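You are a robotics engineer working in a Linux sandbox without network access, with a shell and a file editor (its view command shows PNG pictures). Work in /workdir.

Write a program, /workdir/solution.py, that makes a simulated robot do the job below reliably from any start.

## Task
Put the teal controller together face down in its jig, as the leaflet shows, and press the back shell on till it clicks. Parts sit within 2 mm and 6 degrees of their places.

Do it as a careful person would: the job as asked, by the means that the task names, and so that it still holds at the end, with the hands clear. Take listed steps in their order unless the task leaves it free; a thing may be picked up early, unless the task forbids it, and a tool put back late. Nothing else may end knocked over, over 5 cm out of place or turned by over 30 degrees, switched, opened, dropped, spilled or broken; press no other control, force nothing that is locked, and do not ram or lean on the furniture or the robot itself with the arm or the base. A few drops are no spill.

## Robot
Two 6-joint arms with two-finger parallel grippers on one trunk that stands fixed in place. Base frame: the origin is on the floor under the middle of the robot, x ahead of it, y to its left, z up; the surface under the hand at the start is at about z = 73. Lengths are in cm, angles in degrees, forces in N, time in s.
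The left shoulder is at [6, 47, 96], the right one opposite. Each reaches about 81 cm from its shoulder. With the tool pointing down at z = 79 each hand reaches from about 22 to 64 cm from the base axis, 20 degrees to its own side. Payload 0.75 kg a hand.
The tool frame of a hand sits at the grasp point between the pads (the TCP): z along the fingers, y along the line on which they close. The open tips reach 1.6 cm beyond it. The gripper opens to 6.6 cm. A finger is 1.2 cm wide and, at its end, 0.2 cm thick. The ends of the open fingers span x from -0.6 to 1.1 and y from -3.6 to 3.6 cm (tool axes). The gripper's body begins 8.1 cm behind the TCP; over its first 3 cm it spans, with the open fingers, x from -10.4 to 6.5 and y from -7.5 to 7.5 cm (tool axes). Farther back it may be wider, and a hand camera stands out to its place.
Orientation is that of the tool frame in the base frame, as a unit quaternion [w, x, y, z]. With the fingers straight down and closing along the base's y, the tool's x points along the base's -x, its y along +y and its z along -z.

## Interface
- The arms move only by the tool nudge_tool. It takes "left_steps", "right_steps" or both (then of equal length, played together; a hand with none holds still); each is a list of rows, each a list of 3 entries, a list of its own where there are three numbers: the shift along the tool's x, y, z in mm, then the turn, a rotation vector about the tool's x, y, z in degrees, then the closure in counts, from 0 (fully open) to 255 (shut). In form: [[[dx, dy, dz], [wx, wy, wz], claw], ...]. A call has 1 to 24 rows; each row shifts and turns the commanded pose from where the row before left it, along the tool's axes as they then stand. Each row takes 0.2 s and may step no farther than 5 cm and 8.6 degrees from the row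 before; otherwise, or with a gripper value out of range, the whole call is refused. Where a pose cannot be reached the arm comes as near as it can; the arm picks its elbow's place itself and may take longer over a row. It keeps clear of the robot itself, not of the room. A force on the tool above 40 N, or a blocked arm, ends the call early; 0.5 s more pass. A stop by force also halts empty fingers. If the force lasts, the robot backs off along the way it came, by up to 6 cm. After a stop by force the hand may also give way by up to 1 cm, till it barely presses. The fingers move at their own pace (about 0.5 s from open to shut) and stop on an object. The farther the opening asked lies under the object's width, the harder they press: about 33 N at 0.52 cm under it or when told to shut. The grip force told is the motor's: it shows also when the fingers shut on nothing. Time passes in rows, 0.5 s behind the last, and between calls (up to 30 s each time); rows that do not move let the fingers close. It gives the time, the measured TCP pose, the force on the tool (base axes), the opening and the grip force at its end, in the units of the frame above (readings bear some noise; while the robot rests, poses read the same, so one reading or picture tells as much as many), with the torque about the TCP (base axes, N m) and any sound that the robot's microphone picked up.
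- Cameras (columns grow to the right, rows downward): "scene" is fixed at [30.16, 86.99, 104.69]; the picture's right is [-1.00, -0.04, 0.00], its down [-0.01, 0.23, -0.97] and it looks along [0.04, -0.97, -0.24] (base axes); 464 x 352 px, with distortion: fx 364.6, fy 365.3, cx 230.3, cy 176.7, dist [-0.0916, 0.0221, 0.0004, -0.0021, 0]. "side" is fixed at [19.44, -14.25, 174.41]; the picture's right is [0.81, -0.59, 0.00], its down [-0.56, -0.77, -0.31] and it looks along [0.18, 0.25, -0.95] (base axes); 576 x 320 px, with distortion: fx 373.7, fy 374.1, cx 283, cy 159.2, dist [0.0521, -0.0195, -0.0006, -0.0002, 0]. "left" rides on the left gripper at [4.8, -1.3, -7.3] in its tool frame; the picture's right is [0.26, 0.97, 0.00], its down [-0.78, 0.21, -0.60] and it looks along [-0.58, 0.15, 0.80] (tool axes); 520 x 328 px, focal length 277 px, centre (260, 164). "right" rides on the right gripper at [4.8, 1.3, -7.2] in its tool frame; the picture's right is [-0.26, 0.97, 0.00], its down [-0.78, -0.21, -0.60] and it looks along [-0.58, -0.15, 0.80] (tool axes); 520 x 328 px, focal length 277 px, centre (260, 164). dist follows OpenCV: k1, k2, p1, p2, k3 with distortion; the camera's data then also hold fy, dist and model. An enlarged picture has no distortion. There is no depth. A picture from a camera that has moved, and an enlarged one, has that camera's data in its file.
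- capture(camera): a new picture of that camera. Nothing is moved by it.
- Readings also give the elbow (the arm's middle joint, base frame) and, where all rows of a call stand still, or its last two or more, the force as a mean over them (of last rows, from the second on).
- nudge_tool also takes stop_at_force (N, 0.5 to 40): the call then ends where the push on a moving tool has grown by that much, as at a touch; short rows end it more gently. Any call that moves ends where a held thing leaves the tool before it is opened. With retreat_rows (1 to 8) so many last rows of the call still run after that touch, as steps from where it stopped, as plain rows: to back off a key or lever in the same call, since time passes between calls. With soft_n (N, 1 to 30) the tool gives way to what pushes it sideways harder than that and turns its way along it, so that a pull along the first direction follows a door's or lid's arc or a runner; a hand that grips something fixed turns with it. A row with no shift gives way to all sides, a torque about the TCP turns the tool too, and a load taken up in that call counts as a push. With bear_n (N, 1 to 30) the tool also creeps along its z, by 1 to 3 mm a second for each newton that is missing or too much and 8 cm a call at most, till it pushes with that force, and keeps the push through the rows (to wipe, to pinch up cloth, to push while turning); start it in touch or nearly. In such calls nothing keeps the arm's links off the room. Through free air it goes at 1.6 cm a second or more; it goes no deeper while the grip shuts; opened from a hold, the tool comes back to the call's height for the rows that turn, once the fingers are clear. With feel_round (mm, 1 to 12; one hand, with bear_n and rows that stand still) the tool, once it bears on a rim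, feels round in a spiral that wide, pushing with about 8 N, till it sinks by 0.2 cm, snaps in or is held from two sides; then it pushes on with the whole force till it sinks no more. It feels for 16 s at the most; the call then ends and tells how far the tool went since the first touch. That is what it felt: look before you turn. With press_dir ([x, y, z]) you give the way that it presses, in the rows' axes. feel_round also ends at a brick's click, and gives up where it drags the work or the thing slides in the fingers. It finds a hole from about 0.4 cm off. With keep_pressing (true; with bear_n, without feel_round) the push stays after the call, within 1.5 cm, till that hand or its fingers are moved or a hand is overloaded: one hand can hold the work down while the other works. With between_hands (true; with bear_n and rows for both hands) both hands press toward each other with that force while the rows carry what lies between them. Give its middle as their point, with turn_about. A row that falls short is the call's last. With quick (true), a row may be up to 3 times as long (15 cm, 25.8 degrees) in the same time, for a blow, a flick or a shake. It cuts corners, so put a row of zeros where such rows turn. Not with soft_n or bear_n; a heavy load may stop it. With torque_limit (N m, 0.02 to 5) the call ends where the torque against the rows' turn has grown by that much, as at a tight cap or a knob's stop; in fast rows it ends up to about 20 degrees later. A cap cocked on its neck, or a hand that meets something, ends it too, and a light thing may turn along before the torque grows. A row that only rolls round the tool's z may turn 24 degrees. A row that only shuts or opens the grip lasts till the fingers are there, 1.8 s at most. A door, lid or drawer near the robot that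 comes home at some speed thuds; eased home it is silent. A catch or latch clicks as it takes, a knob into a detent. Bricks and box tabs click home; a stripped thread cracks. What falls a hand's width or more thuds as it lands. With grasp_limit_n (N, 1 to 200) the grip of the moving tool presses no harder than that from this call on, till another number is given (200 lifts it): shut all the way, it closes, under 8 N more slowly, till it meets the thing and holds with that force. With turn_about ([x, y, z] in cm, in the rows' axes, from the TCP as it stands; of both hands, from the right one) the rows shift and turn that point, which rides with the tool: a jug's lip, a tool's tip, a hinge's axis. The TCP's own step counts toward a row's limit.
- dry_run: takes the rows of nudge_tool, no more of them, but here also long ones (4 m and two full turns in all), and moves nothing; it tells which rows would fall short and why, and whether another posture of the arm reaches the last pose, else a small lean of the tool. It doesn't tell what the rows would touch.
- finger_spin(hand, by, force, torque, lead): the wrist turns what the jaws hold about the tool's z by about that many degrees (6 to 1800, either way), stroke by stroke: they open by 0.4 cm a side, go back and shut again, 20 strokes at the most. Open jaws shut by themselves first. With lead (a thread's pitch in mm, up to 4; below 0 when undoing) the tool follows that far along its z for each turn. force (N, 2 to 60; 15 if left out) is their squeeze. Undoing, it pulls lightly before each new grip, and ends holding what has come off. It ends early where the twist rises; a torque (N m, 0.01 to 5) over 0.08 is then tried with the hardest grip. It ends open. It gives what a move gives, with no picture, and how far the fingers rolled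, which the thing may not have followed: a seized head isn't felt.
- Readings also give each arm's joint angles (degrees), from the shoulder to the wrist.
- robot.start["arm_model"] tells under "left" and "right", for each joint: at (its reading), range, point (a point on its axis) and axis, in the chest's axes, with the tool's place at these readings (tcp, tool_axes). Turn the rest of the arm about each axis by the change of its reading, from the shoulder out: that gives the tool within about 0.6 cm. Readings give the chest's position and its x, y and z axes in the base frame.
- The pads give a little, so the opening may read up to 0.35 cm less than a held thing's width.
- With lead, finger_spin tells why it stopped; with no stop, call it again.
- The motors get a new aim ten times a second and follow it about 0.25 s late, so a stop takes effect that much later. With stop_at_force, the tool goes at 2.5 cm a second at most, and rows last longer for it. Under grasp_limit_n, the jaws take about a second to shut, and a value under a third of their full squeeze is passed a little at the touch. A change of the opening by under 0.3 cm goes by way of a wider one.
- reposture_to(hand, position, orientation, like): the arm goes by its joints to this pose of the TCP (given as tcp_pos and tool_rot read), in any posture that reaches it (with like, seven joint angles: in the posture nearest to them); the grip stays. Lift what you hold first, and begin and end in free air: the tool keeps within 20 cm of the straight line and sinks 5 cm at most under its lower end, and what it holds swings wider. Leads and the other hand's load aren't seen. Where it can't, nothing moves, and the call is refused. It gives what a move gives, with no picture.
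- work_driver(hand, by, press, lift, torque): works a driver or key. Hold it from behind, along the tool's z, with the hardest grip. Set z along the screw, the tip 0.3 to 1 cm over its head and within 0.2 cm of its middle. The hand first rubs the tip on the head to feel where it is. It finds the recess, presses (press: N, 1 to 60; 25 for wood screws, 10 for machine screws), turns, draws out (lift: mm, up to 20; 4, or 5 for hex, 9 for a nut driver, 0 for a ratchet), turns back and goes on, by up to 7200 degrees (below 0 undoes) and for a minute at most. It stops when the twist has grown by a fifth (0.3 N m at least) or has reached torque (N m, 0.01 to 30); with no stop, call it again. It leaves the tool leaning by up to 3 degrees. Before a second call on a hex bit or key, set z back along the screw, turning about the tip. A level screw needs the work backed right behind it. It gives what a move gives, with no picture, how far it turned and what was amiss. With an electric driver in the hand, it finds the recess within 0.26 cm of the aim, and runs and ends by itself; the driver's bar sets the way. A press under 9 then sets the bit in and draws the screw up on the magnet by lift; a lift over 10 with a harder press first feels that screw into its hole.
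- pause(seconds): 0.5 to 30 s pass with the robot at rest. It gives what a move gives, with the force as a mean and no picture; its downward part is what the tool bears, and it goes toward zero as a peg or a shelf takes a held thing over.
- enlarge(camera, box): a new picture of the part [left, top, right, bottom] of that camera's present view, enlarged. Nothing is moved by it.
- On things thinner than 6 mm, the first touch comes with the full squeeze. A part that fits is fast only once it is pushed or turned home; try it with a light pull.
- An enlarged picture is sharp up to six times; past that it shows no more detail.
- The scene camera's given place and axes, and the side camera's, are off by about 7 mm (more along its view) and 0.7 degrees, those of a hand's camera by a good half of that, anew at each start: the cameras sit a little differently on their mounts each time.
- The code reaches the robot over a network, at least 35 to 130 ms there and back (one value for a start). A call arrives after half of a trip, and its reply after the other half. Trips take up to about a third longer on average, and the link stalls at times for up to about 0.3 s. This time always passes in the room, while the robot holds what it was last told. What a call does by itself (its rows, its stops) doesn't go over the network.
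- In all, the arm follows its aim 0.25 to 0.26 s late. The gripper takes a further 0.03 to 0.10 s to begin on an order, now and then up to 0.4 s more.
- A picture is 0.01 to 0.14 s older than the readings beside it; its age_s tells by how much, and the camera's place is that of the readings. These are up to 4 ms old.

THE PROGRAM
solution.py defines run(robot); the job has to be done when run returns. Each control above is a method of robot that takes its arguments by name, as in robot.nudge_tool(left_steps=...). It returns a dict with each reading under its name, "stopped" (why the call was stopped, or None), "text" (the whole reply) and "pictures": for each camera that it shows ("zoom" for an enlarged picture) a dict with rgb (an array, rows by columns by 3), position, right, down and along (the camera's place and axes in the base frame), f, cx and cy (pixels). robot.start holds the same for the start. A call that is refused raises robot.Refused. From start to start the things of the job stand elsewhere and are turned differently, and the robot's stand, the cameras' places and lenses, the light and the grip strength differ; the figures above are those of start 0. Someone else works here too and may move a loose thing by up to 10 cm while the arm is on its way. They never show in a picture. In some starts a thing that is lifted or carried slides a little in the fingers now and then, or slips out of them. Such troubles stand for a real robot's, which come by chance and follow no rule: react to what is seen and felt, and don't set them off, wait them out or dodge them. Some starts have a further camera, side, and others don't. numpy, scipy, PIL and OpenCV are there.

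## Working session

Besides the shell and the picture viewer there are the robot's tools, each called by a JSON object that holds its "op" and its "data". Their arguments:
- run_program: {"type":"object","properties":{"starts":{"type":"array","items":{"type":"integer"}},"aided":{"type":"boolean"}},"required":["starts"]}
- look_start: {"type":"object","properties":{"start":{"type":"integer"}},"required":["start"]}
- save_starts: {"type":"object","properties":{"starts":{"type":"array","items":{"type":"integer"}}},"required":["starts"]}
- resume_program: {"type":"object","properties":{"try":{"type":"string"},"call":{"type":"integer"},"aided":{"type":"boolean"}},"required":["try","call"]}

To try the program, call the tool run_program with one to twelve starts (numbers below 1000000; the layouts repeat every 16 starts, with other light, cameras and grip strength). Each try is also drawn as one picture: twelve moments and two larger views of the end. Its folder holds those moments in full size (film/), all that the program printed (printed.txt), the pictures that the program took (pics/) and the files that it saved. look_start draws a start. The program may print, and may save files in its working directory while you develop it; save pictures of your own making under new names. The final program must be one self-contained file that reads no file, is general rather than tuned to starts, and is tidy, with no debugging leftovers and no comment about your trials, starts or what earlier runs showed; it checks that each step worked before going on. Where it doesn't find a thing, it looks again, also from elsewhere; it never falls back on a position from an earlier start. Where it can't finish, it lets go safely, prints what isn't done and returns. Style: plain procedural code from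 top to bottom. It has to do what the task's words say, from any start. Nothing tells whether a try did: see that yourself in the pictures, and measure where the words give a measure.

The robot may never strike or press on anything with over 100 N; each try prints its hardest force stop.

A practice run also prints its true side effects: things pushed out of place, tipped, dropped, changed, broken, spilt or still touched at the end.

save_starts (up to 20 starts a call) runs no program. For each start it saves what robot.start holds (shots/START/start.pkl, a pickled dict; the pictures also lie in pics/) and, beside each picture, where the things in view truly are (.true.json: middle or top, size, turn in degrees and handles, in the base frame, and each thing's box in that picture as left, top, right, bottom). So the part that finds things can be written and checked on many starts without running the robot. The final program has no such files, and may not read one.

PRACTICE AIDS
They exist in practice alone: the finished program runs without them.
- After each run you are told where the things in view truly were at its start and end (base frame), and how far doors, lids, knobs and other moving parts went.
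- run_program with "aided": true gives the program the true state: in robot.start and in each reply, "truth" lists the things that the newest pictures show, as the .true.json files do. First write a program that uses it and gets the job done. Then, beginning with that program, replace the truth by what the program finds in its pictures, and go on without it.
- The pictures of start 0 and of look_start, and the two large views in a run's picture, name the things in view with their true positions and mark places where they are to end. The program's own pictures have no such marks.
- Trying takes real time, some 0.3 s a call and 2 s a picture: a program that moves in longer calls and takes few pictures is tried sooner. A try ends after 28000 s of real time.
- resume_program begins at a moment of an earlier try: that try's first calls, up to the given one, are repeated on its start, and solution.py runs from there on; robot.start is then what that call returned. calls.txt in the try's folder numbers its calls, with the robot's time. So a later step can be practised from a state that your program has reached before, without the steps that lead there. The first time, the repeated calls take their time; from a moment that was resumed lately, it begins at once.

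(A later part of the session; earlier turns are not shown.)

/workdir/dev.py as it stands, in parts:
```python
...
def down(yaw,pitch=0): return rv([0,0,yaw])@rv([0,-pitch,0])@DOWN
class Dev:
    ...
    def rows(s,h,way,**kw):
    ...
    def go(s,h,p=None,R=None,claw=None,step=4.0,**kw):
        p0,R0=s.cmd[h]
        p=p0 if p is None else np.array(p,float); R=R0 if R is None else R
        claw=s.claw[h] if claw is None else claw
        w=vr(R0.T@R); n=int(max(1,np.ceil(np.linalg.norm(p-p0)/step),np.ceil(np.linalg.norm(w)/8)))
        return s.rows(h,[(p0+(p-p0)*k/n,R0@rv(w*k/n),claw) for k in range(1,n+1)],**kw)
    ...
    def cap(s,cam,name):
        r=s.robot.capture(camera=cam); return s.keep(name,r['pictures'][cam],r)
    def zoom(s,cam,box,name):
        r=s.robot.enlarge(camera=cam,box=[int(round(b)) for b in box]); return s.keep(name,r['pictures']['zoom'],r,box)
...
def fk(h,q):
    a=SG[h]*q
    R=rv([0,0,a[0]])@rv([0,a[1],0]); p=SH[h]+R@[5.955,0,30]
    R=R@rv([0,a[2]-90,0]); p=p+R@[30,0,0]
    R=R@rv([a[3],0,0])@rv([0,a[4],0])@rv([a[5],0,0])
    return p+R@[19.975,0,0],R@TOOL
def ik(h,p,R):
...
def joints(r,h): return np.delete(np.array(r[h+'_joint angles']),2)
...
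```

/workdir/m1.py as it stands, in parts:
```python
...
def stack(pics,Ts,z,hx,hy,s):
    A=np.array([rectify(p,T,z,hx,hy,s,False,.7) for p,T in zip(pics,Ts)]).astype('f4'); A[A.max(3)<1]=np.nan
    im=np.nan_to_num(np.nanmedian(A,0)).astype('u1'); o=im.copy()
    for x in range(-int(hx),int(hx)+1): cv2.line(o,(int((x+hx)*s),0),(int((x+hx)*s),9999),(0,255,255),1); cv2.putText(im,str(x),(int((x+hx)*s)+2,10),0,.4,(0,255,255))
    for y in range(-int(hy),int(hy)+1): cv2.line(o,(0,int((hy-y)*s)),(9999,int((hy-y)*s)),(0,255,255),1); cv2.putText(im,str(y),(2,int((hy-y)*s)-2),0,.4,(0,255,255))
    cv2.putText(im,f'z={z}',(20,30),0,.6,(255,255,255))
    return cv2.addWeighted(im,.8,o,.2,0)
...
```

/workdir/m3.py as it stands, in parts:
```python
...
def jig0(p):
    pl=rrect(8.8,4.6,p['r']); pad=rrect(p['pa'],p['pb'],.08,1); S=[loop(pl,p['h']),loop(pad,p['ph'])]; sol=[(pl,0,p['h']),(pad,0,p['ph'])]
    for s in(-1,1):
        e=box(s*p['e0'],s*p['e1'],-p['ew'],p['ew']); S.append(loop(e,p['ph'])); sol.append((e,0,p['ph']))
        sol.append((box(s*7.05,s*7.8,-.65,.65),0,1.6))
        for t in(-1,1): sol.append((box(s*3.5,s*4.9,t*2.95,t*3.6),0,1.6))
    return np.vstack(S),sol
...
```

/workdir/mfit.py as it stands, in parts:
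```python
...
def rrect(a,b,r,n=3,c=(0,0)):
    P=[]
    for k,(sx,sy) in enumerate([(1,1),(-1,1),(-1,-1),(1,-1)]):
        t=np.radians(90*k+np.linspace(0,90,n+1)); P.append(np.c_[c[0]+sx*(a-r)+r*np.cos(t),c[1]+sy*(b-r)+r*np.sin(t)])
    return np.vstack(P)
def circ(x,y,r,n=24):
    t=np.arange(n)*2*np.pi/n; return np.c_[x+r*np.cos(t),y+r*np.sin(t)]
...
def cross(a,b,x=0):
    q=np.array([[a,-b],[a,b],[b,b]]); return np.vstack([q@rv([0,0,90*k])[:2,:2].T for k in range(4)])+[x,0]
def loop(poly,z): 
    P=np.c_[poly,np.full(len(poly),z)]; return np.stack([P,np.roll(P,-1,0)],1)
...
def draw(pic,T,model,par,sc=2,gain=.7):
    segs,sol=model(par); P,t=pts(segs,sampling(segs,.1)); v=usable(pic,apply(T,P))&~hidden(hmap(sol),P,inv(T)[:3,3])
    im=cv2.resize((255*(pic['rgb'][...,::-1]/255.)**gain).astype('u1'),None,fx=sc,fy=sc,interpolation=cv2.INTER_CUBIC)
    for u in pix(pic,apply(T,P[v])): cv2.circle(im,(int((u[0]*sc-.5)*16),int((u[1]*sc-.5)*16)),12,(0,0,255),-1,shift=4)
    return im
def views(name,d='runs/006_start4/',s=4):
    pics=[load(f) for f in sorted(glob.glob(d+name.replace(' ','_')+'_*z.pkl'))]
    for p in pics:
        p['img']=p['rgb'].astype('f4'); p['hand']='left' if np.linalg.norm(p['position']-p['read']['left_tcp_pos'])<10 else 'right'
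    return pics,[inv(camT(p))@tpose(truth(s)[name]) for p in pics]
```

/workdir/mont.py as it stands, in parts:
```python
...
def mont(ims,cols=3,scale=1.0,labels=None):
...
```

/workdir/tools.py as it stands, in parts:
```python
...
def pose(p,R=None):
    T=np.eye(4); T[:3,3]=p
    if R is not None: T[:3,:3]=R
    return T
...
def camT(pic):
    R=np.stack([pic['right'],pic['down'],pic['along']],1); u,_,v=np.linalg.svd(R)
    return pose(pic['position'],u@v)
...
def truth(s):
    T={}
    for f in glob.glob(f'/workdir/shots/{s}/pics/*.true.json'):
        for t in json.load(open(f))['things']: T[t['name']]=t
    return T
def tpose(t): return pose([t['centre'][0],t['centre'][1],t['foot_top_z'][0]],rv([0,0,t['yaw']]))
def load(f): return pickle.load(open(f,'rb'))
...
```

View /workdir/v/b.png

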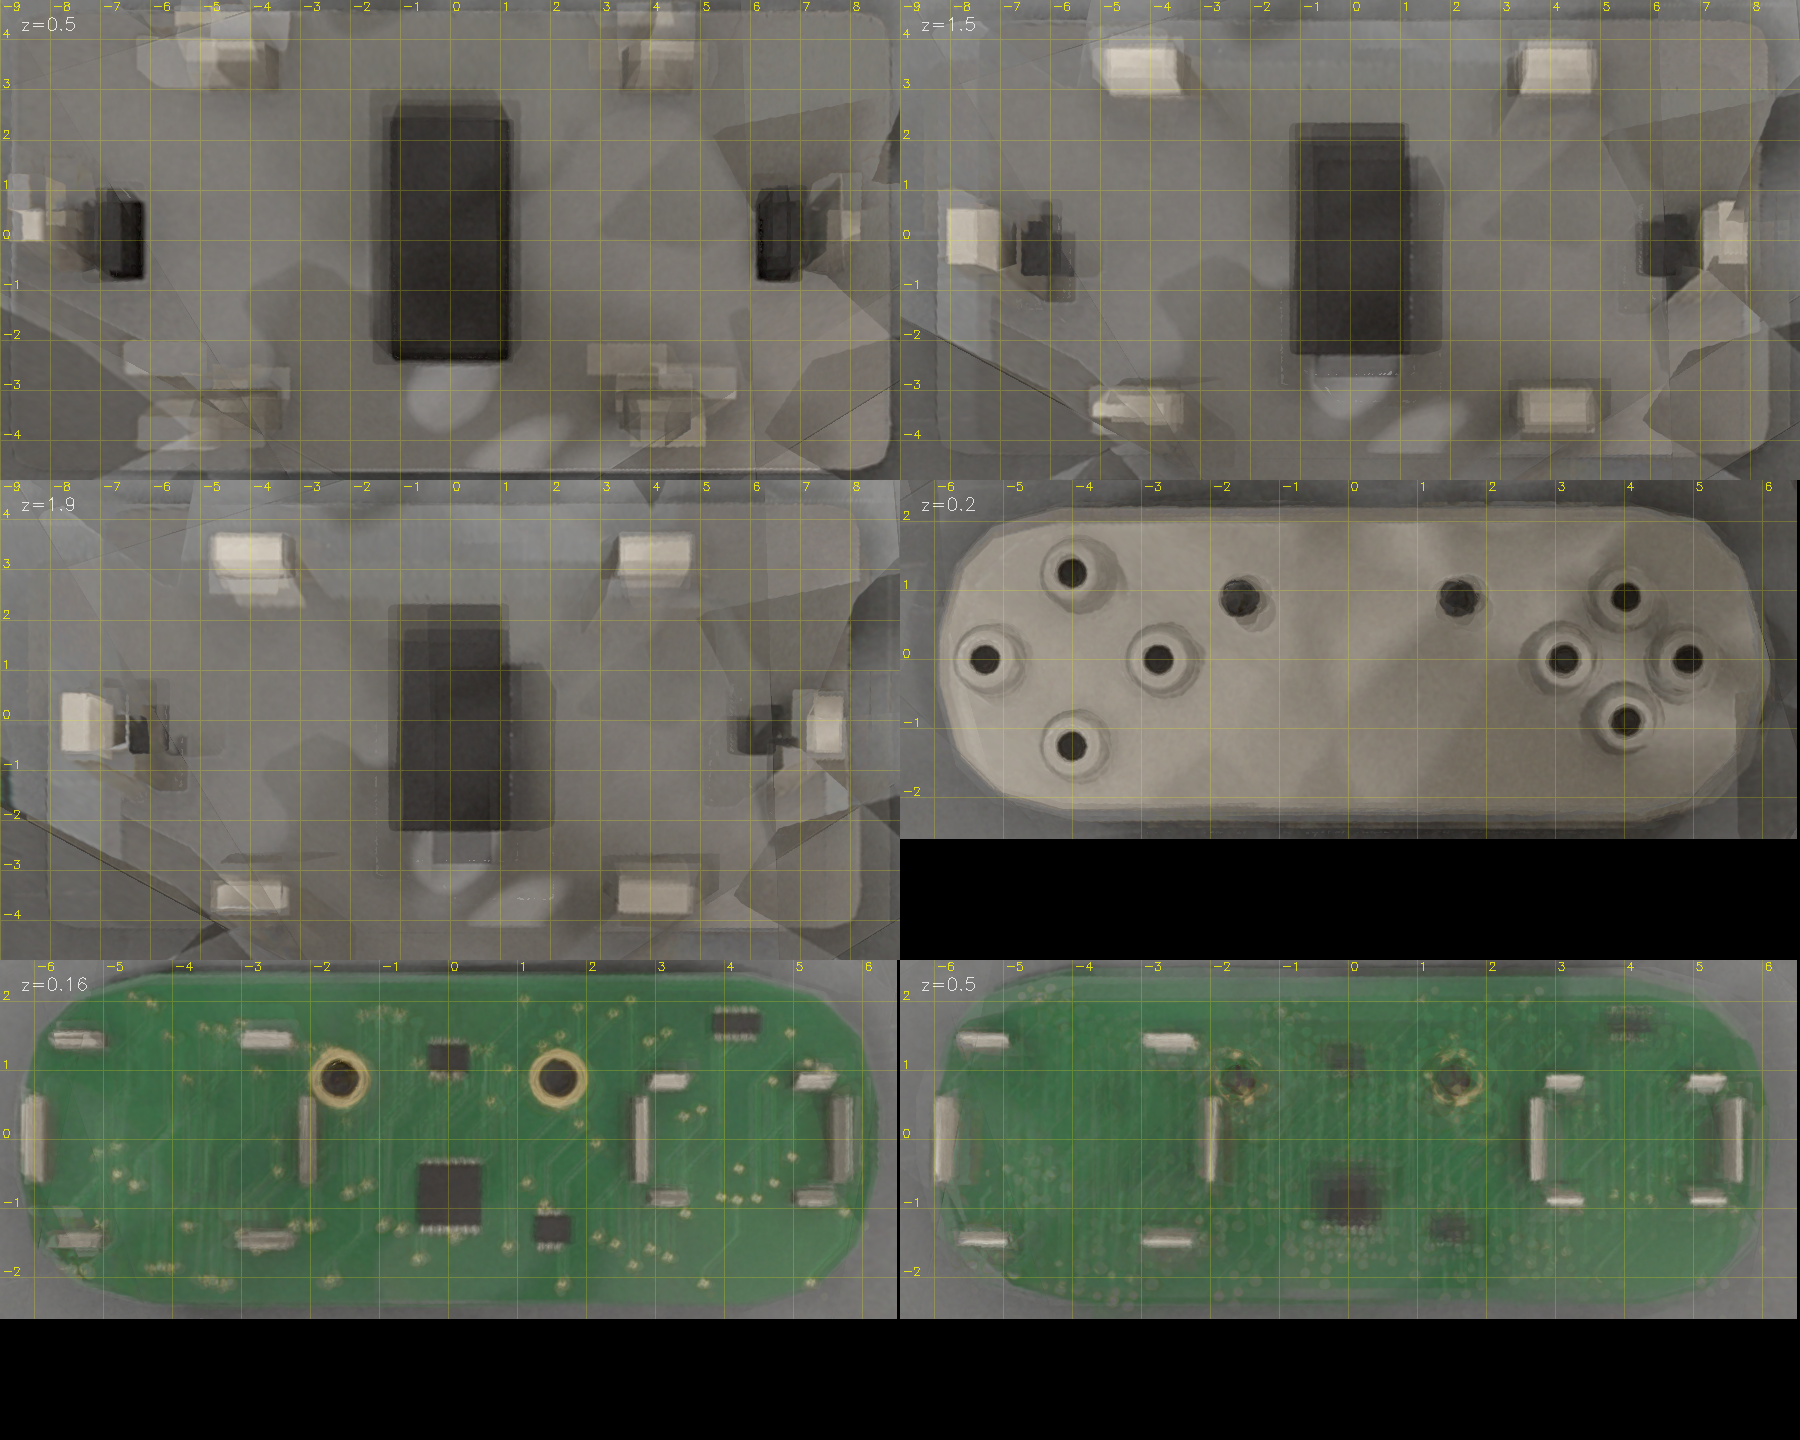

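```bash
cd /workdir; cat > m4.py <<'EOF'
from m3 import *
def post(p,s,L):
    # in post axes: u along the face, v outward from the shell's face
    prof=np.array([[0,p['h']],[0,p['qs']],[p['qc'],p['qh']],[p['qt'],p['qh']],[p['qt'],p['h']]]); S=[]
    for e in(-L,L):
        P=np.c_[np.full(5,e),prof]; S.append(np.stack([P[:-1],P[1:]],1))
    S.append(np.array([[[-L,v,z],[L,v,z]] for v,z in prof[1:4]]))
    return np.vstack(S)
def jig(p):
    S,sol=jig0(p); S=[S]; sol=[s for s in sol if s[2]!=1.6]
    for s in(-1,1):
        E=post(p,s,p['ql']); S.append(np.stack([s*(p['qx']+E[...,1]),E[...,0],E[...,2]],-1))
        sol+=[(box(s*p['qx'],s*(p['qx']+p['qt']),-p['ql'],p['ql']),0,p['qs']),(box(s*(p['qx']+p['qc']),s*(p['qx']+p['qt']),-p['ql'],p['ql']),0,p['qh'])]
        for t in(-1,1):
            S.append(np.stack([s*p['qm']+E[...,0],t*(p['qy']+E[...,1]),E[...,2]],-1)); x0,x1=s*p['qm']-p['ql'],s*p['qm']+p['ql']
            sol+=[(box(x0,x1,t*p['qy'],t*(p['qy']+p['qt'])),0,p['qs']),(box(x0,x1,t*(p['qy']+p['qc']),t*(p['qy']+p['qt'])),0,p['qh'])]
    return np.vstack(S),sol
def sheet2(p):
    o=rrect(p['a'],p['b'],p['r']); S=[loop(o,p['h'])]; sol=[(o,0,p['h'])]
    for s in(-1,1):
        S.append(loop(circ(s*1.6,.9,p['pr'],12),p['h']))
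        for x,y in((1,0),(-1,0),(0,1),(0,-1)):
            d=1.25 if s<0 else .9; c=(s*4+x*d,y*d); S+=[loop(circ(*c,p['dr'],12),p['dh']),loop(circ(*c,p['mr'],12),p['mh'])]
    return np.vstack(S),sol
def board2(p):
    o=rrect(p['a'],p['b'],p['r']); S=[loop(o,p['h'])]; sol=[(o,0,p['h'])]
    for s in(-1,1):
        S+=[loop(circ(s*1.6,.9,.3,12),p['h']),loop(circ(s*1.6,.9,p['gr'],12),p['h'])]
    for k in '1234': S.append(loop(box(p['x'+k]-p['w'+k],p['x'+k]+p['w'+k],p['y'+k]-p['d'+k],p['y'+k]+p['d'+k]),p['ch']))
    for c,a,b,l,m in((p['bx'],p['ba'],p['bb'],p['bl'],p['bm']),(p['mx'],p['ma'],p['mb'],p['ml'],p['mm'])):
        for s in(-1,1):
            S.append(ups(np.array([[c+s*a,-p['el']],[c+s*a,p['el']]]),p['wh'],p['wh']+1)[:,0][None])
            for e in(-1,1): S.append(np.array([[[c+s*(a-.2),e*p['el'],p['wh']-.1],[c+s*a,e*p['el'],p['wh']]]]))
            for t in(-1,1):
                S.append(np.array([[[c+s*l,t*b,p['wh']],[c+s*m,t*b,p['wh']]]]))
                for e in(l,m): S.append(np.array([[[c+s*e,t*(b-.15),p['wh']-.1],[c+s*e,t*b,p['wh']]]]))
    return np.vstack(S),sol
if __name__=='__main__':
    ims=[]
    for n,m,upd,fix in[('controller jig',jig,dict(h=.5,ph=1.,qs=1.55,qc=.35,qh=1.9,qt=.8,ql=.7,qx=7.08,qy=2.98,qm=4.1),['qh']),('rubber key sheet',sheet2,dict(a=6,b=2.2,h=.15,dh=.4,mr=.4,mh=.38,r=1.8),['dh']),('main board',board2,dict(a=6.3,b=2.4,h=.16,gr=.44,r=1.9,ch=.26,x1=0,y1=-.8,w1=.45,d1=.45,x2=0,y2=1.2,w2=.3,d2=.2,x3=1.5,y3=-1.3,w3=.25,d3=.2,x4=4.2,y4=1.7,w4=.35,d4=.17,bx=-4,ba=2.08,bb=1.55,bl=1.,bm=1.75,mx=4.2,ma=1.55,mb=.95,ml=.75,mm=1.3,el=.6,wh=.5),['h'])]:
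        pics,Ts=views(n); par,T2=load('v/'+n.split()[-1]+'.pkl')
        if m is jig: par.update(upd)
        else: par={**({k:par[k] for k in('pr','dr')} if m is sheet2 else {}),**upd}; T2=[T@pose([0,0,-.14]) for T in T2]
        par,T2=fit(m,par,[k for k in par if k not in fix],pics,T2,prior=.1,docoarse=False,sigs=(3,2,2,1.5,1,1,.8),step=.1); pickle.dump((par,T2),open('v/'+n.split()[-1]+'2.pkl','wb'))
        ims+=[draw(pics[i],T2[i],m,par,1.8) for i in(1,3)]
    cv2.imwrite('v/b.png',mont(ims,2))
EOF
python3 m4.py
```

```text
{'r': 0.639, 'h': 0.553, 'pa': 1.2, 'pb': 2.404, 'ph': 1.069, 'e0': 6.111, 'e1': 6.818, 'ew': 0.794, 'qs': 1.544, 'qc': 0.246, 'qt': 0.81, 'ql': 0.69, 'qx': 7.059, 'qy': 2.963, 'qm': 4.107}
[[0.76, 0.8, 0.82, 0.79, 0.79, 0.82], [0.47, 0.36, 0.37, 0.41, 0.4, 0.4]]
{'pr': 0.295, 'dr': 0.218, 'a': 5.995, 'b': 2.204, 'h': 0.137, 'mr': 0.411, 'mh': 0.39, 'r': 1.75}
[[0.84, 0.81, 0.84, 0.83, 0.85, 0.85, 0.84, 0.84, 0.86], [0.31, 0.27, 0.25, 0.38, 0.23, 0.24, 0.22, 0.25, 0.18]]
{'a': 6.306, 'b': 2.409, 'gr': 0.433, 'r': 1.858, 'ch': 0.237, 'x1': 0.001, 'y1': -0.802, 'w1': 0.462, 'd1': 0.456, 'x2': -0.002, 'y2': 1.198, 'w2': 0.306, 'd2': 0.206, 'x3': 1.507, 'y3': -1.302, 'w3': 0.26, 'd3': 0.208, 'x4': 4.204, 'y4': 1.7, 'w4': 0.354, 'd4': 0.155, 'bx': -4.007, 'ba': 2.049, 'bb': 1.545, 'bl': 0.991, 'bm': 1.714, 'mx': 4.204, 'ma': 1.54, 'mb': 0.944, 'ml': 0.792, 'mm': 1.313, 'el': 0.61, 'wh': 0.562}
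[[0.84, 0.85, 0.76, 0.84, 0.84, 0.84, 0.85, 0.84, 0.85, 0.85], [0.25, 0.3, 0.54, 0.31, 0.3, 0.24, 0.24, 0.22, 0.3, 0.2]]
```

View /workdir/v/b.png

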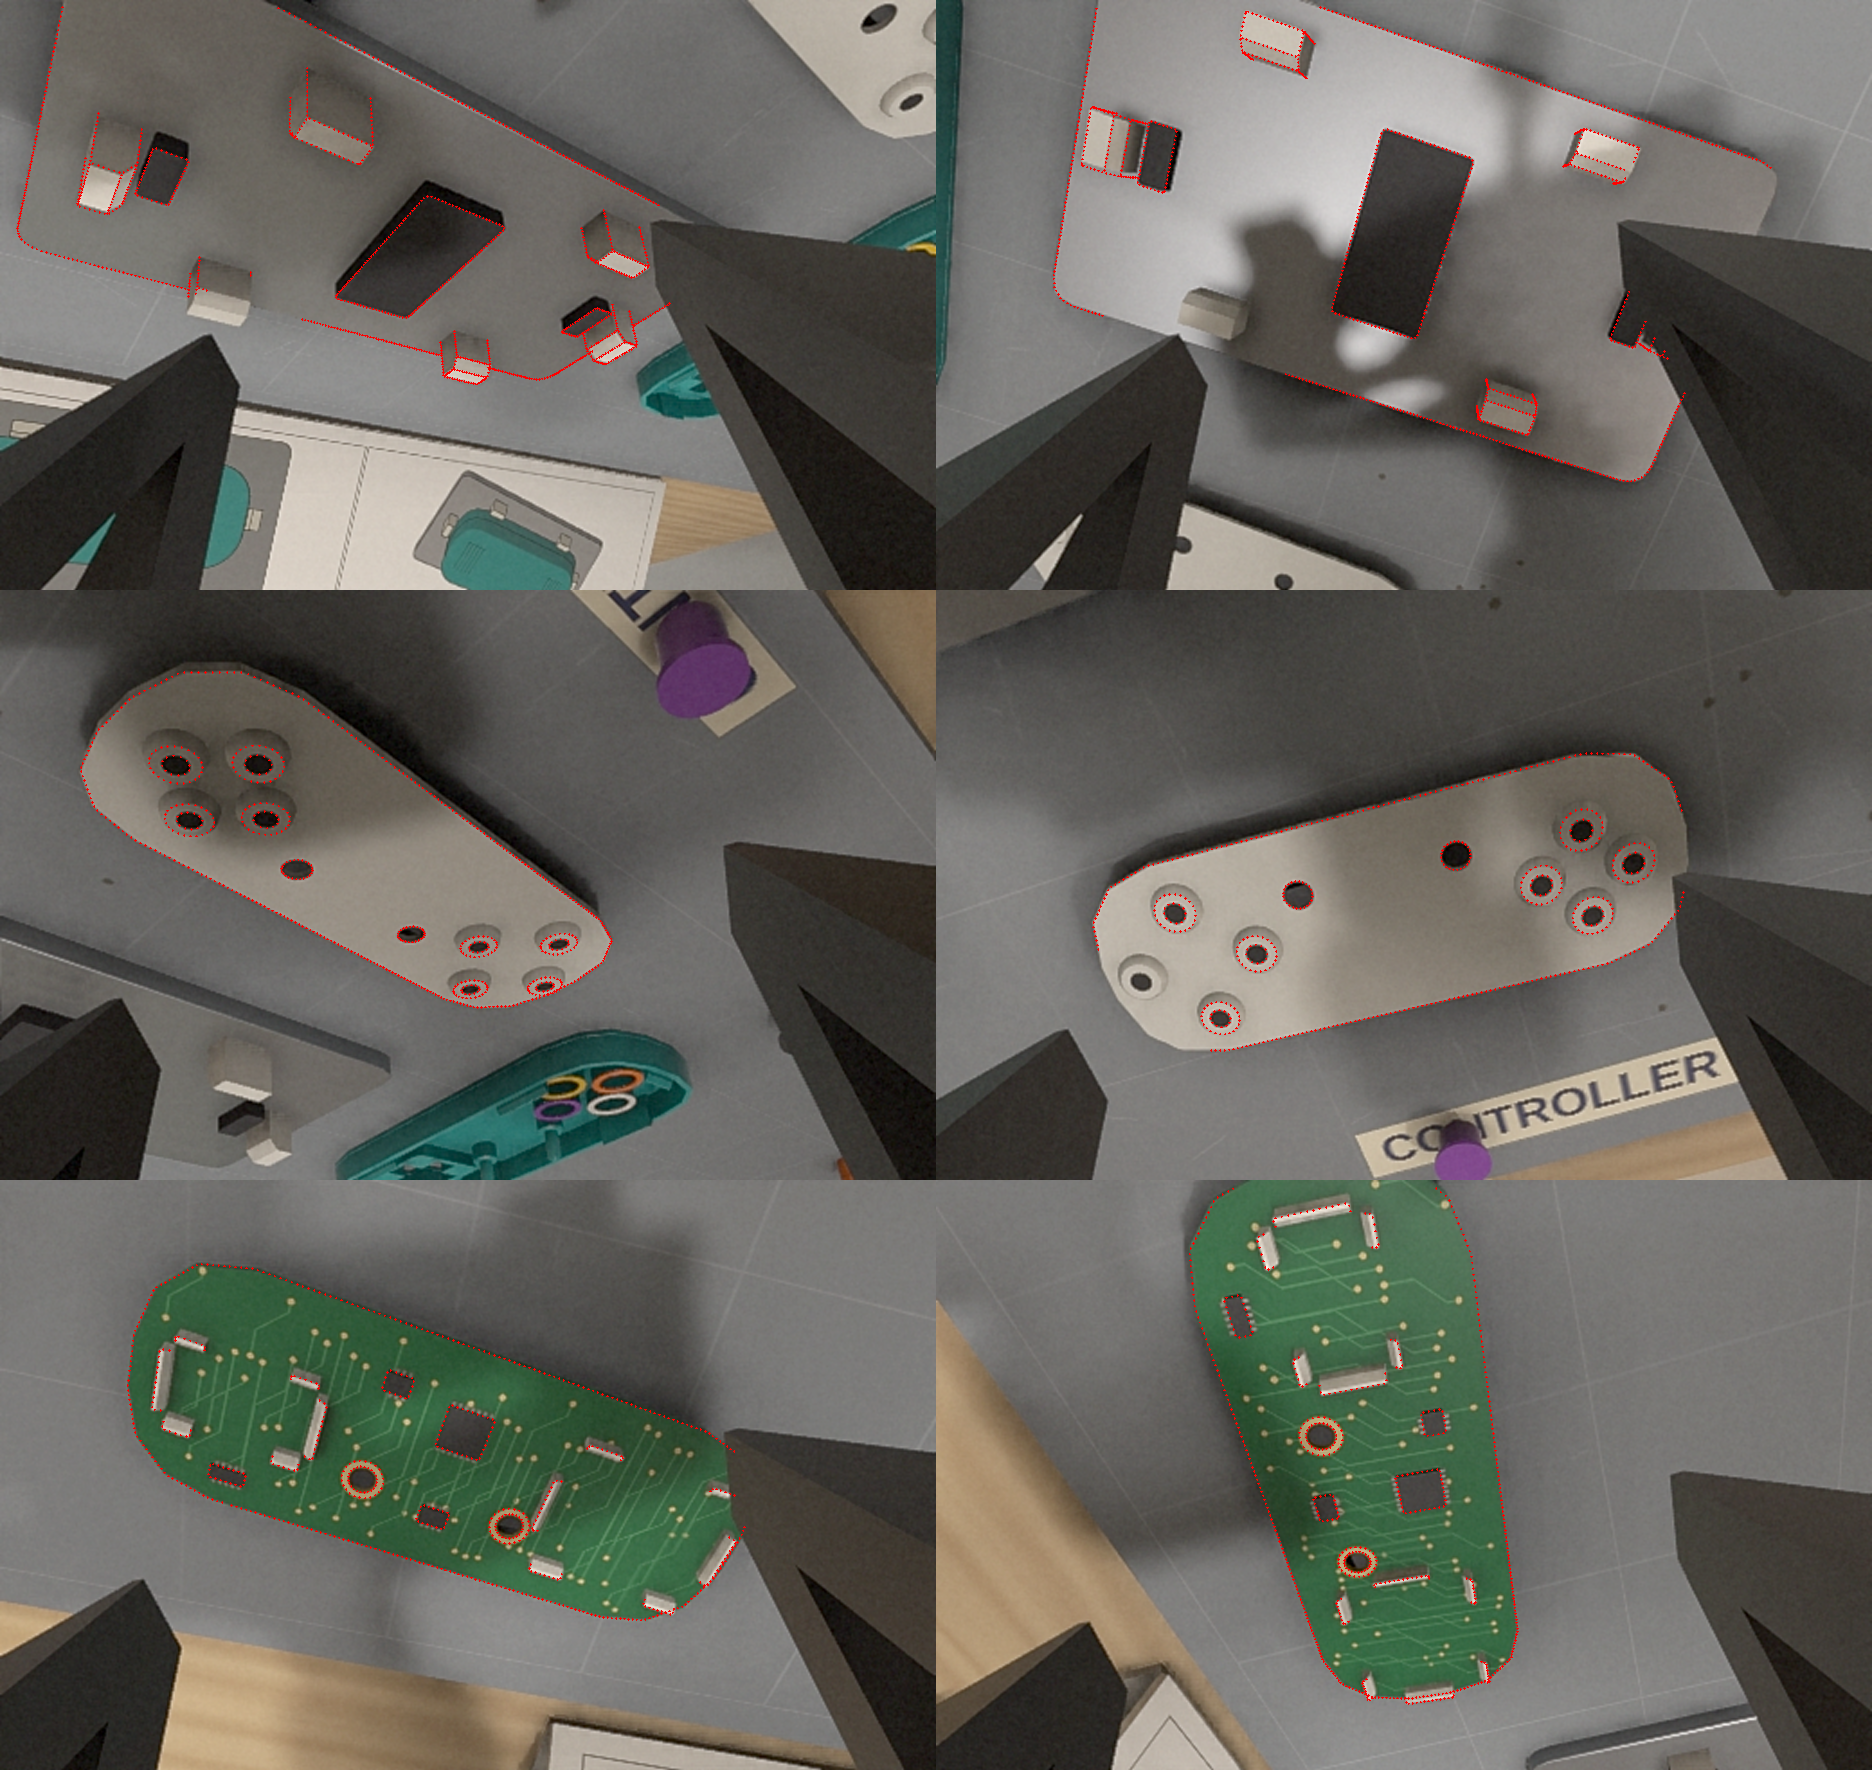

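```bash
cd /workdir; cat > cal1.py <<'EOF'
from m4 import *
np.set_printoptions(precision=2,suppress=True,linewidth=200)
data={'left':[],'right':[]}
for n,f,dz in[('front shell','shell2',0),('controller jig','jig2',.05),('rubber key sheet','sheet2',0),('main board','board2',.04)]:
    pics,Ts=views(n); par,T2=load(f'v/{f}.pkl')
    for p,T in zip(pics,T2):
        h=p['hand']; Tt=pose(p['read'][h+'_tcp_pos'],rot(p['read'][h+'_tool_rot'])); M=inv(Tt)@camT(p); O=tpose(truth(4)[n])
        Tc=O@inv(T@pose([0,0,dz])); true=Tc@inv(M); q=ik(h,Tt[:3,3],Tt[:3,:3])
        print(h,n[:6],q.round(0),'dp',true[:3,3]-Tt[:3,3],'dR tool',vr(Tt[:3,:3].T@true[:3,:3]),'dR base',vr(true[:3,:3]@Tt[:3,:3].T),'M',M[:3,3])
        data[h].append((n,q,M,T@pose([0,0,dz]),O))
pickle.dump(data,open('v/cal.pkl','wb'))
EOF
python3 cal1.py
```

```text
left front  [46. 34. 80.  0. 60.  1.] dp [ 0.08  0.   -0.23] dR tool [ 2.05 -0.09 -0.52] dR base [-1.54  1.41  0.32] M [ 5.02 -1.19 -7.19]
left front  [ 46.  22. 115.  -0.  14.   1.] dp [ 0.53  0.09 -0.32] dR tool [ 0.17  0.17 -1.5 ] dR base [-0.49  0.75  1.23] M [ 5.   -1.26 -7.32]
left front  [ 55.  37.  78. -16.  61.  77.] dp [ 0.09  0.16 -0.38] dR tool [-0.27  2.   -0.51] dR base [-0.38  1.96  0.55] M [ 4.85 -1.09 -7.25]
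left front  [ 49.  52.  48.  -4.  83. 124.] dp [-0.12  0.   -0.26] dR tool [-1.87  1.57  0.37] dR base [-1.01  2.25 -0.21] M [ 4.67 -1.17 -7.21]
left front  [ 42.  31.  91.  10.  41. 155.] dp [ 0.2  -0.19 -0.2 ] dR tool [-1.51  0.23 -0.98] dR base [-1.06  1.41  0.43] M [ 4.65 -1.28 -7.31]
left front  [  44.   48.   54.    0.   77. -166.] dp [-0.07 -0.1  -0.21] dR tool [-2.4  -1.01  0.18] dR base [-1.58  2.07 -0.18] M [ 4.7  -1.42 -7.22]
left front  [  41.   49.   53.    4.   80. -126.] dp [-0.03 -0.17 -0.19] dR tool [-1.22 -2.41  0.35] dR base [-1.81  2.02 -0.24] M [ 4.83 -1.46 -7.23]
left front  [ 36.  37.  81.  17.  59. -78.] dp [ 0.14 -0.26 -0.08] dR tool [ 0.45 -2.33 -0.36] dR base [-2.1   1.12  0.29] M [ 4.98 -1.39 -7.26]
left front  [ 54.  45.  63. -20.  76. -75.] dp [ 0.07  0.14 -0.41] dR tool [ 1.1  -2.46  0.05] dR base [-1.    2.49  0.32] M [ 4.89 -1.48 -7.2 ]
right contro [46. 44. 65. -0. 67.  1.] dp [-0.45  0.45  0.19] dR tool [ 2.06 -0.66 -2.43] dR base [-1.1  -2.04  2.27] M [ 4.84  1.32 -7.21]
right contro [ 46.  28. 105.  -2.  18.   3.] dp [-0.88  0.78  0.16] dR tool [-0.22 -0.65 -3.86] dR base [-0.73 -1.62  3.49] M [ 4.83  1.38 -7.22]
right contro [ 36.  43.  67.  15.  65. -75.] dp [-0.38 -0.15 -0.05] dR tool [ 0.15  2.18 -2.49] dR base [-1.91 -1.32  2.37] M [ 4.74  1.32 -7.2 ]
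right contro [  47.   37.   79.   -8.   46. -158.] dp [0.16 0.27 0.46] dR tool [-1.75  1.03 -3.17] dR base [-1.83 -2.21  2.44] M [ 4.82  1.17 -7.22]
right contro [ 54.  46.  62. -15.  67.  74.] dp [-0.18  0.94  0.38] dR tool [-0.67 -2.76 -2.44] dR base [-0.69 -2.67  2.53] M [ 4.89  1.35 -7.26]
right contro [37. 61. 31. 20. 90. 81.] dp [ 0.13  0.51 -0.05] dR tool [-0.11 -2.63 -1.35] dR base [-1.46 -2.26  1.23] M [ 4.91  1.3  -7.23]
right rubber [56. 31. 86. -0. 58.  1.] dp [-0.42  0.36  0.16] dR tool [ 1.49 -1.08 -3.02] dR base [-0.11 -2.03  2.89] M [ 4.83  1.35 -7.22]
right rubber [ 56.  20. 119.  -3.  12.   4.] dp [-1.02  0.7   0.15] dR tool [-0.49 -0.75 -3.91] dR base [-0.23 -1.63  3.66] M [ 4.84  1.34 -7.24]
right rubber [ 46.  32.  87.  17.  57. -78.] dp [-0.32 -0.18 -0.06] dR tool [ 0.11  1.8  -2.88] dR base [-1.27 -1.54  2.76] M [ 4.75  1.31 -7.22]
right rubber [  51.   44.   62.    4.   77. -125.] dp [ 0.15 -0.22  0.11] dR tool [-1.14  2.35 -1.76] dR base [-1.18 -2.26  1.85] M [ 4.78  1.23 -7.24]
right rubber [  58.   28.   96.  -10.   39. -156.] dp [0.13 0.42 0.42] dR tool [-1.3   1.   -3.43] dR base [-1.16 -2.25  2.83] M [ 4.77  1.19 -7.21]
right rubber [ 56.  44.  61.  -0.  75. 165.] dp [0.43 0.41 0.26] dR tool [-2.98 -0.45 -2.1 ] dR base [-1.42 -2.65  2.11] M [ 4.9   1.22 -7.2 ]
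right rubber [ 59.  47.  57.  -4.  79. 125.] dp [0.25 0.75 0.26] dR tool [-2.52 -2.22 -1.92] dR base [-1.02 -3.06  2.13] M [ 4.92  1.24 -7.27]
right rubber [ 66.  36.  82. -17.  59.  79.] dp [-0.3   1.01  0.38] dR tool [-0.88 -2.66 -2.76] dR base [-0.08 -2.59  2.96] M [ 4.9   1.35 -7.25]
right rubber [47. 43. 65. 20. 76. 75.] dp [ 0.07  0.49 -0.04] dR tool [ 0.22 -2.63 -2.06] dR base [-1.09 -2.44  2.02] M [ 4.9   1.32 -7.18]
right main b [ 25.  67.  20.   1. 113.   1.] dp [-0.21  0.48  0.17] dR tool [ 2.49 -0.6  -0.24] dR base [-1.8  -1.49  1.07] M [ 4.83  1.34 -7.23]
right main b [25. 31. 88.  0. 58.  1.] dp [-0.26  0.4   0.19] dR tool [ 1.65 -0.62 -3.09] dR base [-1.41 -1.34  2.98] M [ 4.84  1.36 -7.26]
right main b [ 26.  18. 121.  -3.  11.   5.] dp [-0.84  1.19  0.61] dR tool [ 0.49  0.95 -3.05] dR base [-2.13  0.06  2.42] M [ 4.88  1.35 -7.27]
right main b [ 15.  31.  89.  17.  56. -79.] dp [-0.52 -0.09 -0.04] dR tool [ 0.14  2.28 -2.96] dR base [-2.36 -0.71  2.82] M [ 4.79  1.33 -7.23]
right main b [  20.   42.   65.    5.   75. -126.] dp [-0.02 -0.32  0.14] dR tool [-1.73  2.42 -2.13] dR base [-2.65 -1.08  2.28] M [ 4.75  1.25 -7.2 ]
right main b [  27.   26.   98.   -9.   38. -156.] dp [0.22 0.18 0.42] dR tool [-1.51  0.68 -3.62] dR base [-2.45 -1.1   2.94] M [ 4.76  1.21 -7.25]
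right main b [ 25.  42.  65.   0.  73. 165.] dp [0.43 0.05 0.25] dR tool [-3.36 -0.51 -2.23] dR base [-2.89 -1.79  2.24] M [ 4.84  1.25 -7.21]
right main b [ 29.  44.  61.  -4.  77. 125.] dp [0.56 0.4  0.26] dR tool [-2.35 -2.22 -2.08] dR base [-2.43 -1.94  2.27] M [ 4.91  1.22 -7.25]
right main b [ 35.  34.  85. -17.  58.  79.] dp [0.15 0.86 0.35] dR tool [-0.93 -2.58 -3.05] dR base [-1.34 -2.13  3.24] M [ 4.91  1.31 -7.26]
right main b [16. 41. 69. 20. 74. 75.] dp [ 0.16  0.33 -0.08] dR tool [ 0.38 -3.05 -2.1 ] dR base [-2.62 -1.6   2.11] M [ 4.9   1.26 -7.2 ]
```

```bash
cd /workdir; cat > cal2.py <<'EOF'
from m4 import *
np.set_printoptions(precision=2,suppress=True,linewidth=200)
data=load('v/cal.pkl')
def chain(h,q):
    a=SG[h]*q; ax=[];o=[]
    R=rv([0,0,a[0]]); ax.append(R[:,2]); o.append(SH[h])
    R=R@rv([0,a[1],0]); ax.append(R[:,1]); o.append(SH[h]); p=SH[h]+R@[5.955,0,30]; e=p
    R=R@rv([0,a[2]-90,0]); ax.append(R[:,1]); o.append(p); p=p+R@[30,0,0]
    R=R@rv([a[3],0,0]); ax.append(R[:,0]); o.append(p)
    R=R@rv([0,a[4],0]); ax.append(R[:,1]); o.append(p)
    R=R@rv([a[5],0,0]); ax.append(R[:,0]); o.append(p)
    ms=[(.8,(SH[h]+e)/2+0*e,2),(.6,e+(p-e)*.5,3),(.9,p+R@[9,0,.5],6)]
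    tau=np.array([sum(m*9.81*np.cross(c-o[j],[0,0,-1])@ax[j]/100 for m,c,k in ms if j<k) for j in range(6)])*SG[h]
    return tau
def model(h,q,x,M):
    t=chain(h,q); p,R=fk(h,q+x[:6]+x[6:12]*t+x[24:30]*np.tanh(t/.05))
    return pose(x[12:15]+SH[h],rv(x[15:18]))@pose(-SH[h])@pose(p,R)@M@pose(x[18:21],rv(x[21:24]))
for h in('right','left'):
  D=[d for i,d in enumerate(data[h]) if not(h=='right' and i==17)]
  M=D[0][2].copy(); M[:3,3]=np.mean([d[2][:3,3] for d in D],0); names=sorted({d[0] for d in D})
  for nm,sg in (('offsets+mount',[2]*6+[1e-4]*6+[1e-4]*6+[.3]*3+[.4]*3+[1e-4]*6),('+base',[2]*6+[1e-4]*6+[1]*6+[.3]*3+[.4]*3+[1e-4]*6),('+flex',[2]*6+[1]*6+[1]*6+[.3]*3+[.4]*3+[1e-4]*6),('+lash',[2]*6+[1]*6+[1]*6+[.3]*3+[.4]*3+[.5]*6)):
    sg=np.array(sg+[.03,.03,.03,.3]*len(names))
    def res(y,raw=False):
        x=y*sg; out=[]
        for n,q,_,T,O in D:
            k=30+4*names.index(n); E=inv(O@pose(x[k:k+3],rv([0,0,x[k+3]])))@model(h,q,x,M)@T
            out.append(np.r_[O[:3,:3]@E[:3,3],O[:3,:3]@vr(E[:3,:3])])
        out=np.array(out)
        return out if raw else np.r_[(out/[.04,.04,.04,.15,.15,.15]).ravel(),y]
    y=least_squares(res,np.zeros(len(sg))).x; x=y*sg
    print(h,nm,'rms',np.sqrt((res(y,True)**2).mean(0)).round(3)); print('   off',x[:6],'flex',x[6:12],'base',x[12:18],'mount',x[18:24],'lash',x[24:30])
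  if h=='right': print(res(y,True))
EOF
python3 cal2.py
```

```text
right offsets+mount rms [0.02 0.03 0.02 0.21 0.13 0.11]
   off [ 1.24  0.15 -0.14 -2.78 -0.51 -0.16] flex [-0. -0.  0.  0. -0.  0.] base [-0.  0. -0.  0.  0.  0.] mount [ 0.26 -0.07 -0.37  0.05  0.36  0.21] lash [ 0. -0. -0.  0. -0.  0.]
right +base rms [0.01 0.01 0.02 0.17 0.14 0.11]
   off [ 0.7  -0.28 -0.12 -2.88 -0.43 -0.39] flex [ 0. -0.  0. -0.  0.  0.] base [-0.22  0.26 -0.09 -0.1   0.36  0.18] mount [ 0.25 -0.07 -0.37  0.04  0.37  0.21] lash [ 0.  0.  0. -0. -0.  0.]
right +flex rms [0.01 0.01 0.02 0.17 0.13 0.1 ]
   off [ 0.69 -0.02 -0.49 -2.89 -0.45 -0.38] flex [-0.   -0.02  0.08 -0.35 -0.08  0.01] base [-0.24  0.24 -0.1  -0.12  0.38  0.17] mount [ 0.25 -0.02 -0.44  0.05  0.36  0.2 ] lash [-0.  0. -0. -0. -0. -0.]
right +lash rms [0.01 0.01 0.02 0.17 0.13 0.1 ]
   off [ 0.69 -0.03 -0.56 -2.89 -0.46 -0.38] flex [-0.   -0.02  0.13 -0.14  0.07  0.01] base [-0.24  0.25 -0.11 -0.12  0.39  0.17] mount [ 0.25 -0.02 -0.44  0.05  0.36  0.2 ] lash [-0.   -0.   -0.03 -0.04 -0.03  0.03]
[[-0.01  0.01  0.02  0.01  0.09  0.  ]
 [ 0.01 -0.02  0.01  0.14 -0.   -0.03]
 [-0.    0.02  0.01  0.2  -0.13 -0.02]
 [-0.02  0.01 -0.02  0.08  0.02  0.12]
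 [ 0.03 -0.    0.02 -0.04  0.02 -0.  ]
 [-0.01 -0.02 -0.05 -0.22 -0.21 -0.08]
 [-0.02 -0.03  0.02 -0.39  0.09 -0.26]
 [-0.01  0.01 -0.02  0.02  0.11  0.11]
 [ 0.02 -0.01 -0.   -0.02 -0.06 -0.09]
 [-0.    0.02  0.02 -0.42  0.25  0.28]
 [ 0.01 -0.01  0.04 -0.06  0.03  0.01]
 [ 0.01 -0.01  0.03  0.07 -0.09 -0.  ]
 [ 0.02  0.02 -0.01  0.17  0.18 -0.02]
 [ 0.    0.01 -0.01 -0.02  0.17 -0.01]
 [-0.02  0.   -0.   -0.03 -0.16 -0.02]
 [ 0.   -0.    0.01 -0.03 -0.11  0.06]
 [ 0.   -0.   -0.02 -0.2  -0.16 -0.15]
 [ 0.01  0.01 -0.03  0.19 -0.02 -0.02]
 [-0.01 -0.01  0.01  0.03  0.14  0.06]
 [ 0.02 -0.01 -0.01  0.03 -0.23  0.03]
 [-0.02  0.01  0.    0.13  0.09  0.12]
 [ 0.   -0.02 -0.02  0.08 -0.23  0.06]
 [-0.01  0.01  0.01 -0.16  0.06 -0.11]
 [ 0.    0.01  0.01  0.19 -0.08 -0.06]]
left offsets+mount rms [0.03 0.03 0.02 0.15 0.1  0.06]
   off [-0.82 -0.1  -0.15  2.32  0.62 -1.29] flex [-0.  0.  0.  0. -0.  0.] base [-0.  0. -0. -0.  0. -0.] mount [ 0.07 -0.28  0.35 -0.27  0.07  0.1 ] lash [ 0.  0. -0.  0. -0.  0.]
left +base rms [0.02 0.01 0.01 0.12 0.08 0.06]
   off [-0.8   0.08 -0.43  2.09  0.74 -1.57] flex [-0.  0. -0. -0. -0. -0.] base [-0.17 -0.03 -0.08 -0.27  0.21  0.2 ] mount [ 0.1  -0.24  0.3  -0.25  0.06  0.11] lash [-0.  0. -0.  0. -0.  0.]
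left +flex rms [0.02 0.01 0.01 0.12 0.07 0.06]
   off [-0.8  -0.31 -0.21  2.09  0.8  -1.56] flex [-0.    0.02 -0.06 -0.16 -0.08  0.  ] base [-0.16 -0.03 -0.15 -0.13  0.36  0.2 ] mount [ 0.1  -0.22  0.28 -0.25  0.07  0.11] lash [ 0. -0.  0.  0. -0.  0.]
left +lash rms [0.02 0.01 0.01 0.11 0.07 0.05]
   off [-0.78 -0.14 -0.21  2.08  0.74 -1.54] flex [-0.    0.01 -0.02 -0.45  0.03  0.  ] base [-0.12 -0.05 -0.14 -0.28  0.22  0.2 ] mount [ 0.1  -0.23  0.3  -0.25  0.07  0.11] lash [ 0.   -0.01 -0.01  0.09 -0.03  0.01]
```

```bash
cd /workdir; cat > solution.py <<'EOF'
import sys; sys.path.insert(0,'/workdir')
from dev import *
def run(robot):
    D=Dev(robot); T=D.T; log=[]
    def rec(h,tag):
        log.append(dict(tag=tag,h=h,cmd=ik(h,*D.cmd[h]),cp=D.cmd[h][0].copy(),q=ik(h,*D.pose(h)),qr=joints(D.r,h),p=D.pose(h)[0],F=D.r[h+'_ft_force'],t=D.r['time_s'],op=D.r[h+'_opening'],ff=D.r[h+'_finger_force']))
    for h,o,y in(('left','right',8),('right','left',-8)):
        D.go(o,[28,40 if o=='left' else -40,102],down(0))
        D.go(h,[48,y,97],down(0,25)); 
        for claw in(0,60,120,180,200,255,0):
            D.go(h,claw=claw); D.go(h); print(h,claw,D.r[h+'_opening'],D.r[h+'_finger_force'])
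            if claw in(0,120,200): D.cap(h,f'f_{h}_{claw}w'); D.zoom(h,[130,60,390,224],f'f_{h}_{claw}z')
    h='right'
    for c in(100,103,106,120,118,110): D.go(h,claw=c); a=D.r[h+'_opening'];t=D.r['time_s']; D.go(h); print(c,a,D.r[h+'_opening'],t)
    rng=np.random.default_rng(0)
    P=np.array([47,-6,82.]); R=down(-90,-20); D.go(h,[45,-8,90],R); D.go(h,P,R); rec(h,'start'); q0=ik(h,P,R); print(q0)
    def jgo(qs,**kw): return D.rows(h,[(*fk(h,q),110) for q in qs],**kw)
    for j in range(6):
        for a in(1.5,-1.5,1.5,1.2,.9,.6,.3,0,-.3,0):
            jgo([q0+np.eye(6)[j]*a*(2 if j>2 else 1)]*2); rec(h,f'j{j}')
    for k in range(12):
        P1=P+rng.uniform(-1,1,3); q1=ik(h,P1,R); amp=np.array([1,1,1.5,2,2,2])*(1 if k<6 else .6)
        jgo([q1]+[q1+amp*(-1)**(i//2)*(1-(i//2)/8) for i in range(16)]+[q1]); rec(h,'dither')
    D.r=robot.pause(seconds=3); rec(h,'wait'); D.r=robot.pause(seconds=10); rec(h,'wait')
    D.go(h,P+[0,0,2]); rec(h,'up'); 
    for k in range(3): D.r=robot.pause(seconds=3); rec(h,'wait')
    pickle.dump(log,open('log.pkl','wb'))
EOF
```

```text
(no output)
```

{"op": "run_program", "data": {"starts": [4], "aided": true}}

```text
start 4: the program crashed; ended at 108 s after 123 calls; force stops 0; side effects: none; picture: runs/007_start4/film.png
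truly, at the start (base frame, cm): controller jig middle [47.0, -6.0, 74.5], turned -90.0 degrees; front shell middle [44.0, 8.9, 74.5], turned 4.0 degrees; orange pad button middle [38.2, 25.4, 74.2], turned -31.0 degrees; white pad button middle [31.8, 26.8, 74.2], turned -180.0 degrees; purple pad button middle [28.7, -3.7, 74.2], turned -15.0 degrees; yellow pad button middle [34.7, 18.2, 74.2], turned -51.0 degrees; direction key middle [32.6, 10.1, 74.2], turned -94.0 degrees; rubber key sheet middle [35.5, -4.0, 74.7], turned -94.0 degrees; main board middle [52.5, -25.5, 74.8], turned -97.0 degrees; pouch battery middle [46.8, -38.3, 74.0], turned -2.0 degrees; vibration motor middle [51.3, -36.6, 74.1], turned 57.0 degrees; back shell middle [30.6, -26.0, 74.5], turned 124.0 degrees; project mat middle [43.0, -6.0, 73.7], turned -90.0 degrees; controller leaflet middle [69.6, -0.2, 86.3], turned -90.0 degrees
truly, at the end (base frame, cm): controller jig middle [47.0, -6.0, 74.5], turned -90.0 degrees; front shell middle [44.0, 8.9, 74.5], turned 4.0 degrees; orange pad button middle [38.2, 25.4, 74.2], turned -31.0 degrees; white pad button middle [31.8, 26.8, 74.2], turned -180.0 degrees; purple pad button middle [28.7, -3.7, 74.2], turned -15.0 degrees; yellow pad button middle [34.7, 18.2, 74.2], turned -51.0 degrees; direction key middle [32.6, 10.1, 74.2], turned -94.0 degrees; rubber key sheet middle [35.5, -4.0, 74.7], turned -94.0 degrees; main board middle [52.5, -25.5, 74.8], turned -97.0 degrees; pouch battery middle [46.8, -38.3, 74.0], turned -2.0 degrees; vibration motor middle [51.3, -36.6, 74.1], turned 57.0 degrees; back shell middle [30.6, -26.0, 74.5], turned 124.0 degrees; project mat middle [43.0, -6.0, 73.7], turned -90.0 degrees;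 controller leaflet middle [69.6, -0.2, 86.3], turned -90.0 degrees
left 0 6.6 0.2
left 60 5.0 0.1
left 120 3.5 0.1
left 180 1.9 0.0
left 200 1.39 0.0
left 255 0.0 18.8
left 0 6.56 0.1
right 0 6.6 0.0
right 60 5.0 0.0
right 120 3.5 0.0
right 180 1.9 0.1
right 200 1.39 0.0
right 255 0.0 19.0
right 0 6.56 0.1
100 3.98 3.98 34.5
103 3.98 3.98 36.1
106 3.88 3.88 38.1
120 3.49 3.49 40.2
118 3.49 3.49 41.7
110 3.77 3.77 43.8
[ 39.80679247  46.13783279  66.86605821  18.62945357  55.3351344
 120.71418523]
Traceback (most recent call last):
  File "solution.py", line 23, in run
    jgo([q1]+[q1+amp*(-1)**(i//2)*(1-(i//2)/8) for i in range(16)]+[q1]); rec(h,'dither')
    ~~~^^^^^^^^^^^^^^^^^^^^^^^^^^^^^^^^^^^^^^^^^^^^^^^^^^^^^^^^^^^^^^^^^
  File "solution.py", line 17, in jgo
    def jgo(qs,**kw): return D.rows(h,[(*fk(h,q),110) for q in qs],**kw)
                             ~~~~~~^^^^^^^^^^^^^^^^^^^^^^^^^^^^^^^^^^^^^
  File "/workdir/dev.py", line 20, in rows
    s.r=s.robot.nudge_tool(**{h+'_steps':rows[k:k+24]},**kw)
        ~~~~~~~~~~~~~~~~~~^^^^^^^^^^^^^^^^^^^^^^^^^^^^^^^^^^
Refused: row 4 steps farther than a row can; nothing moved
```

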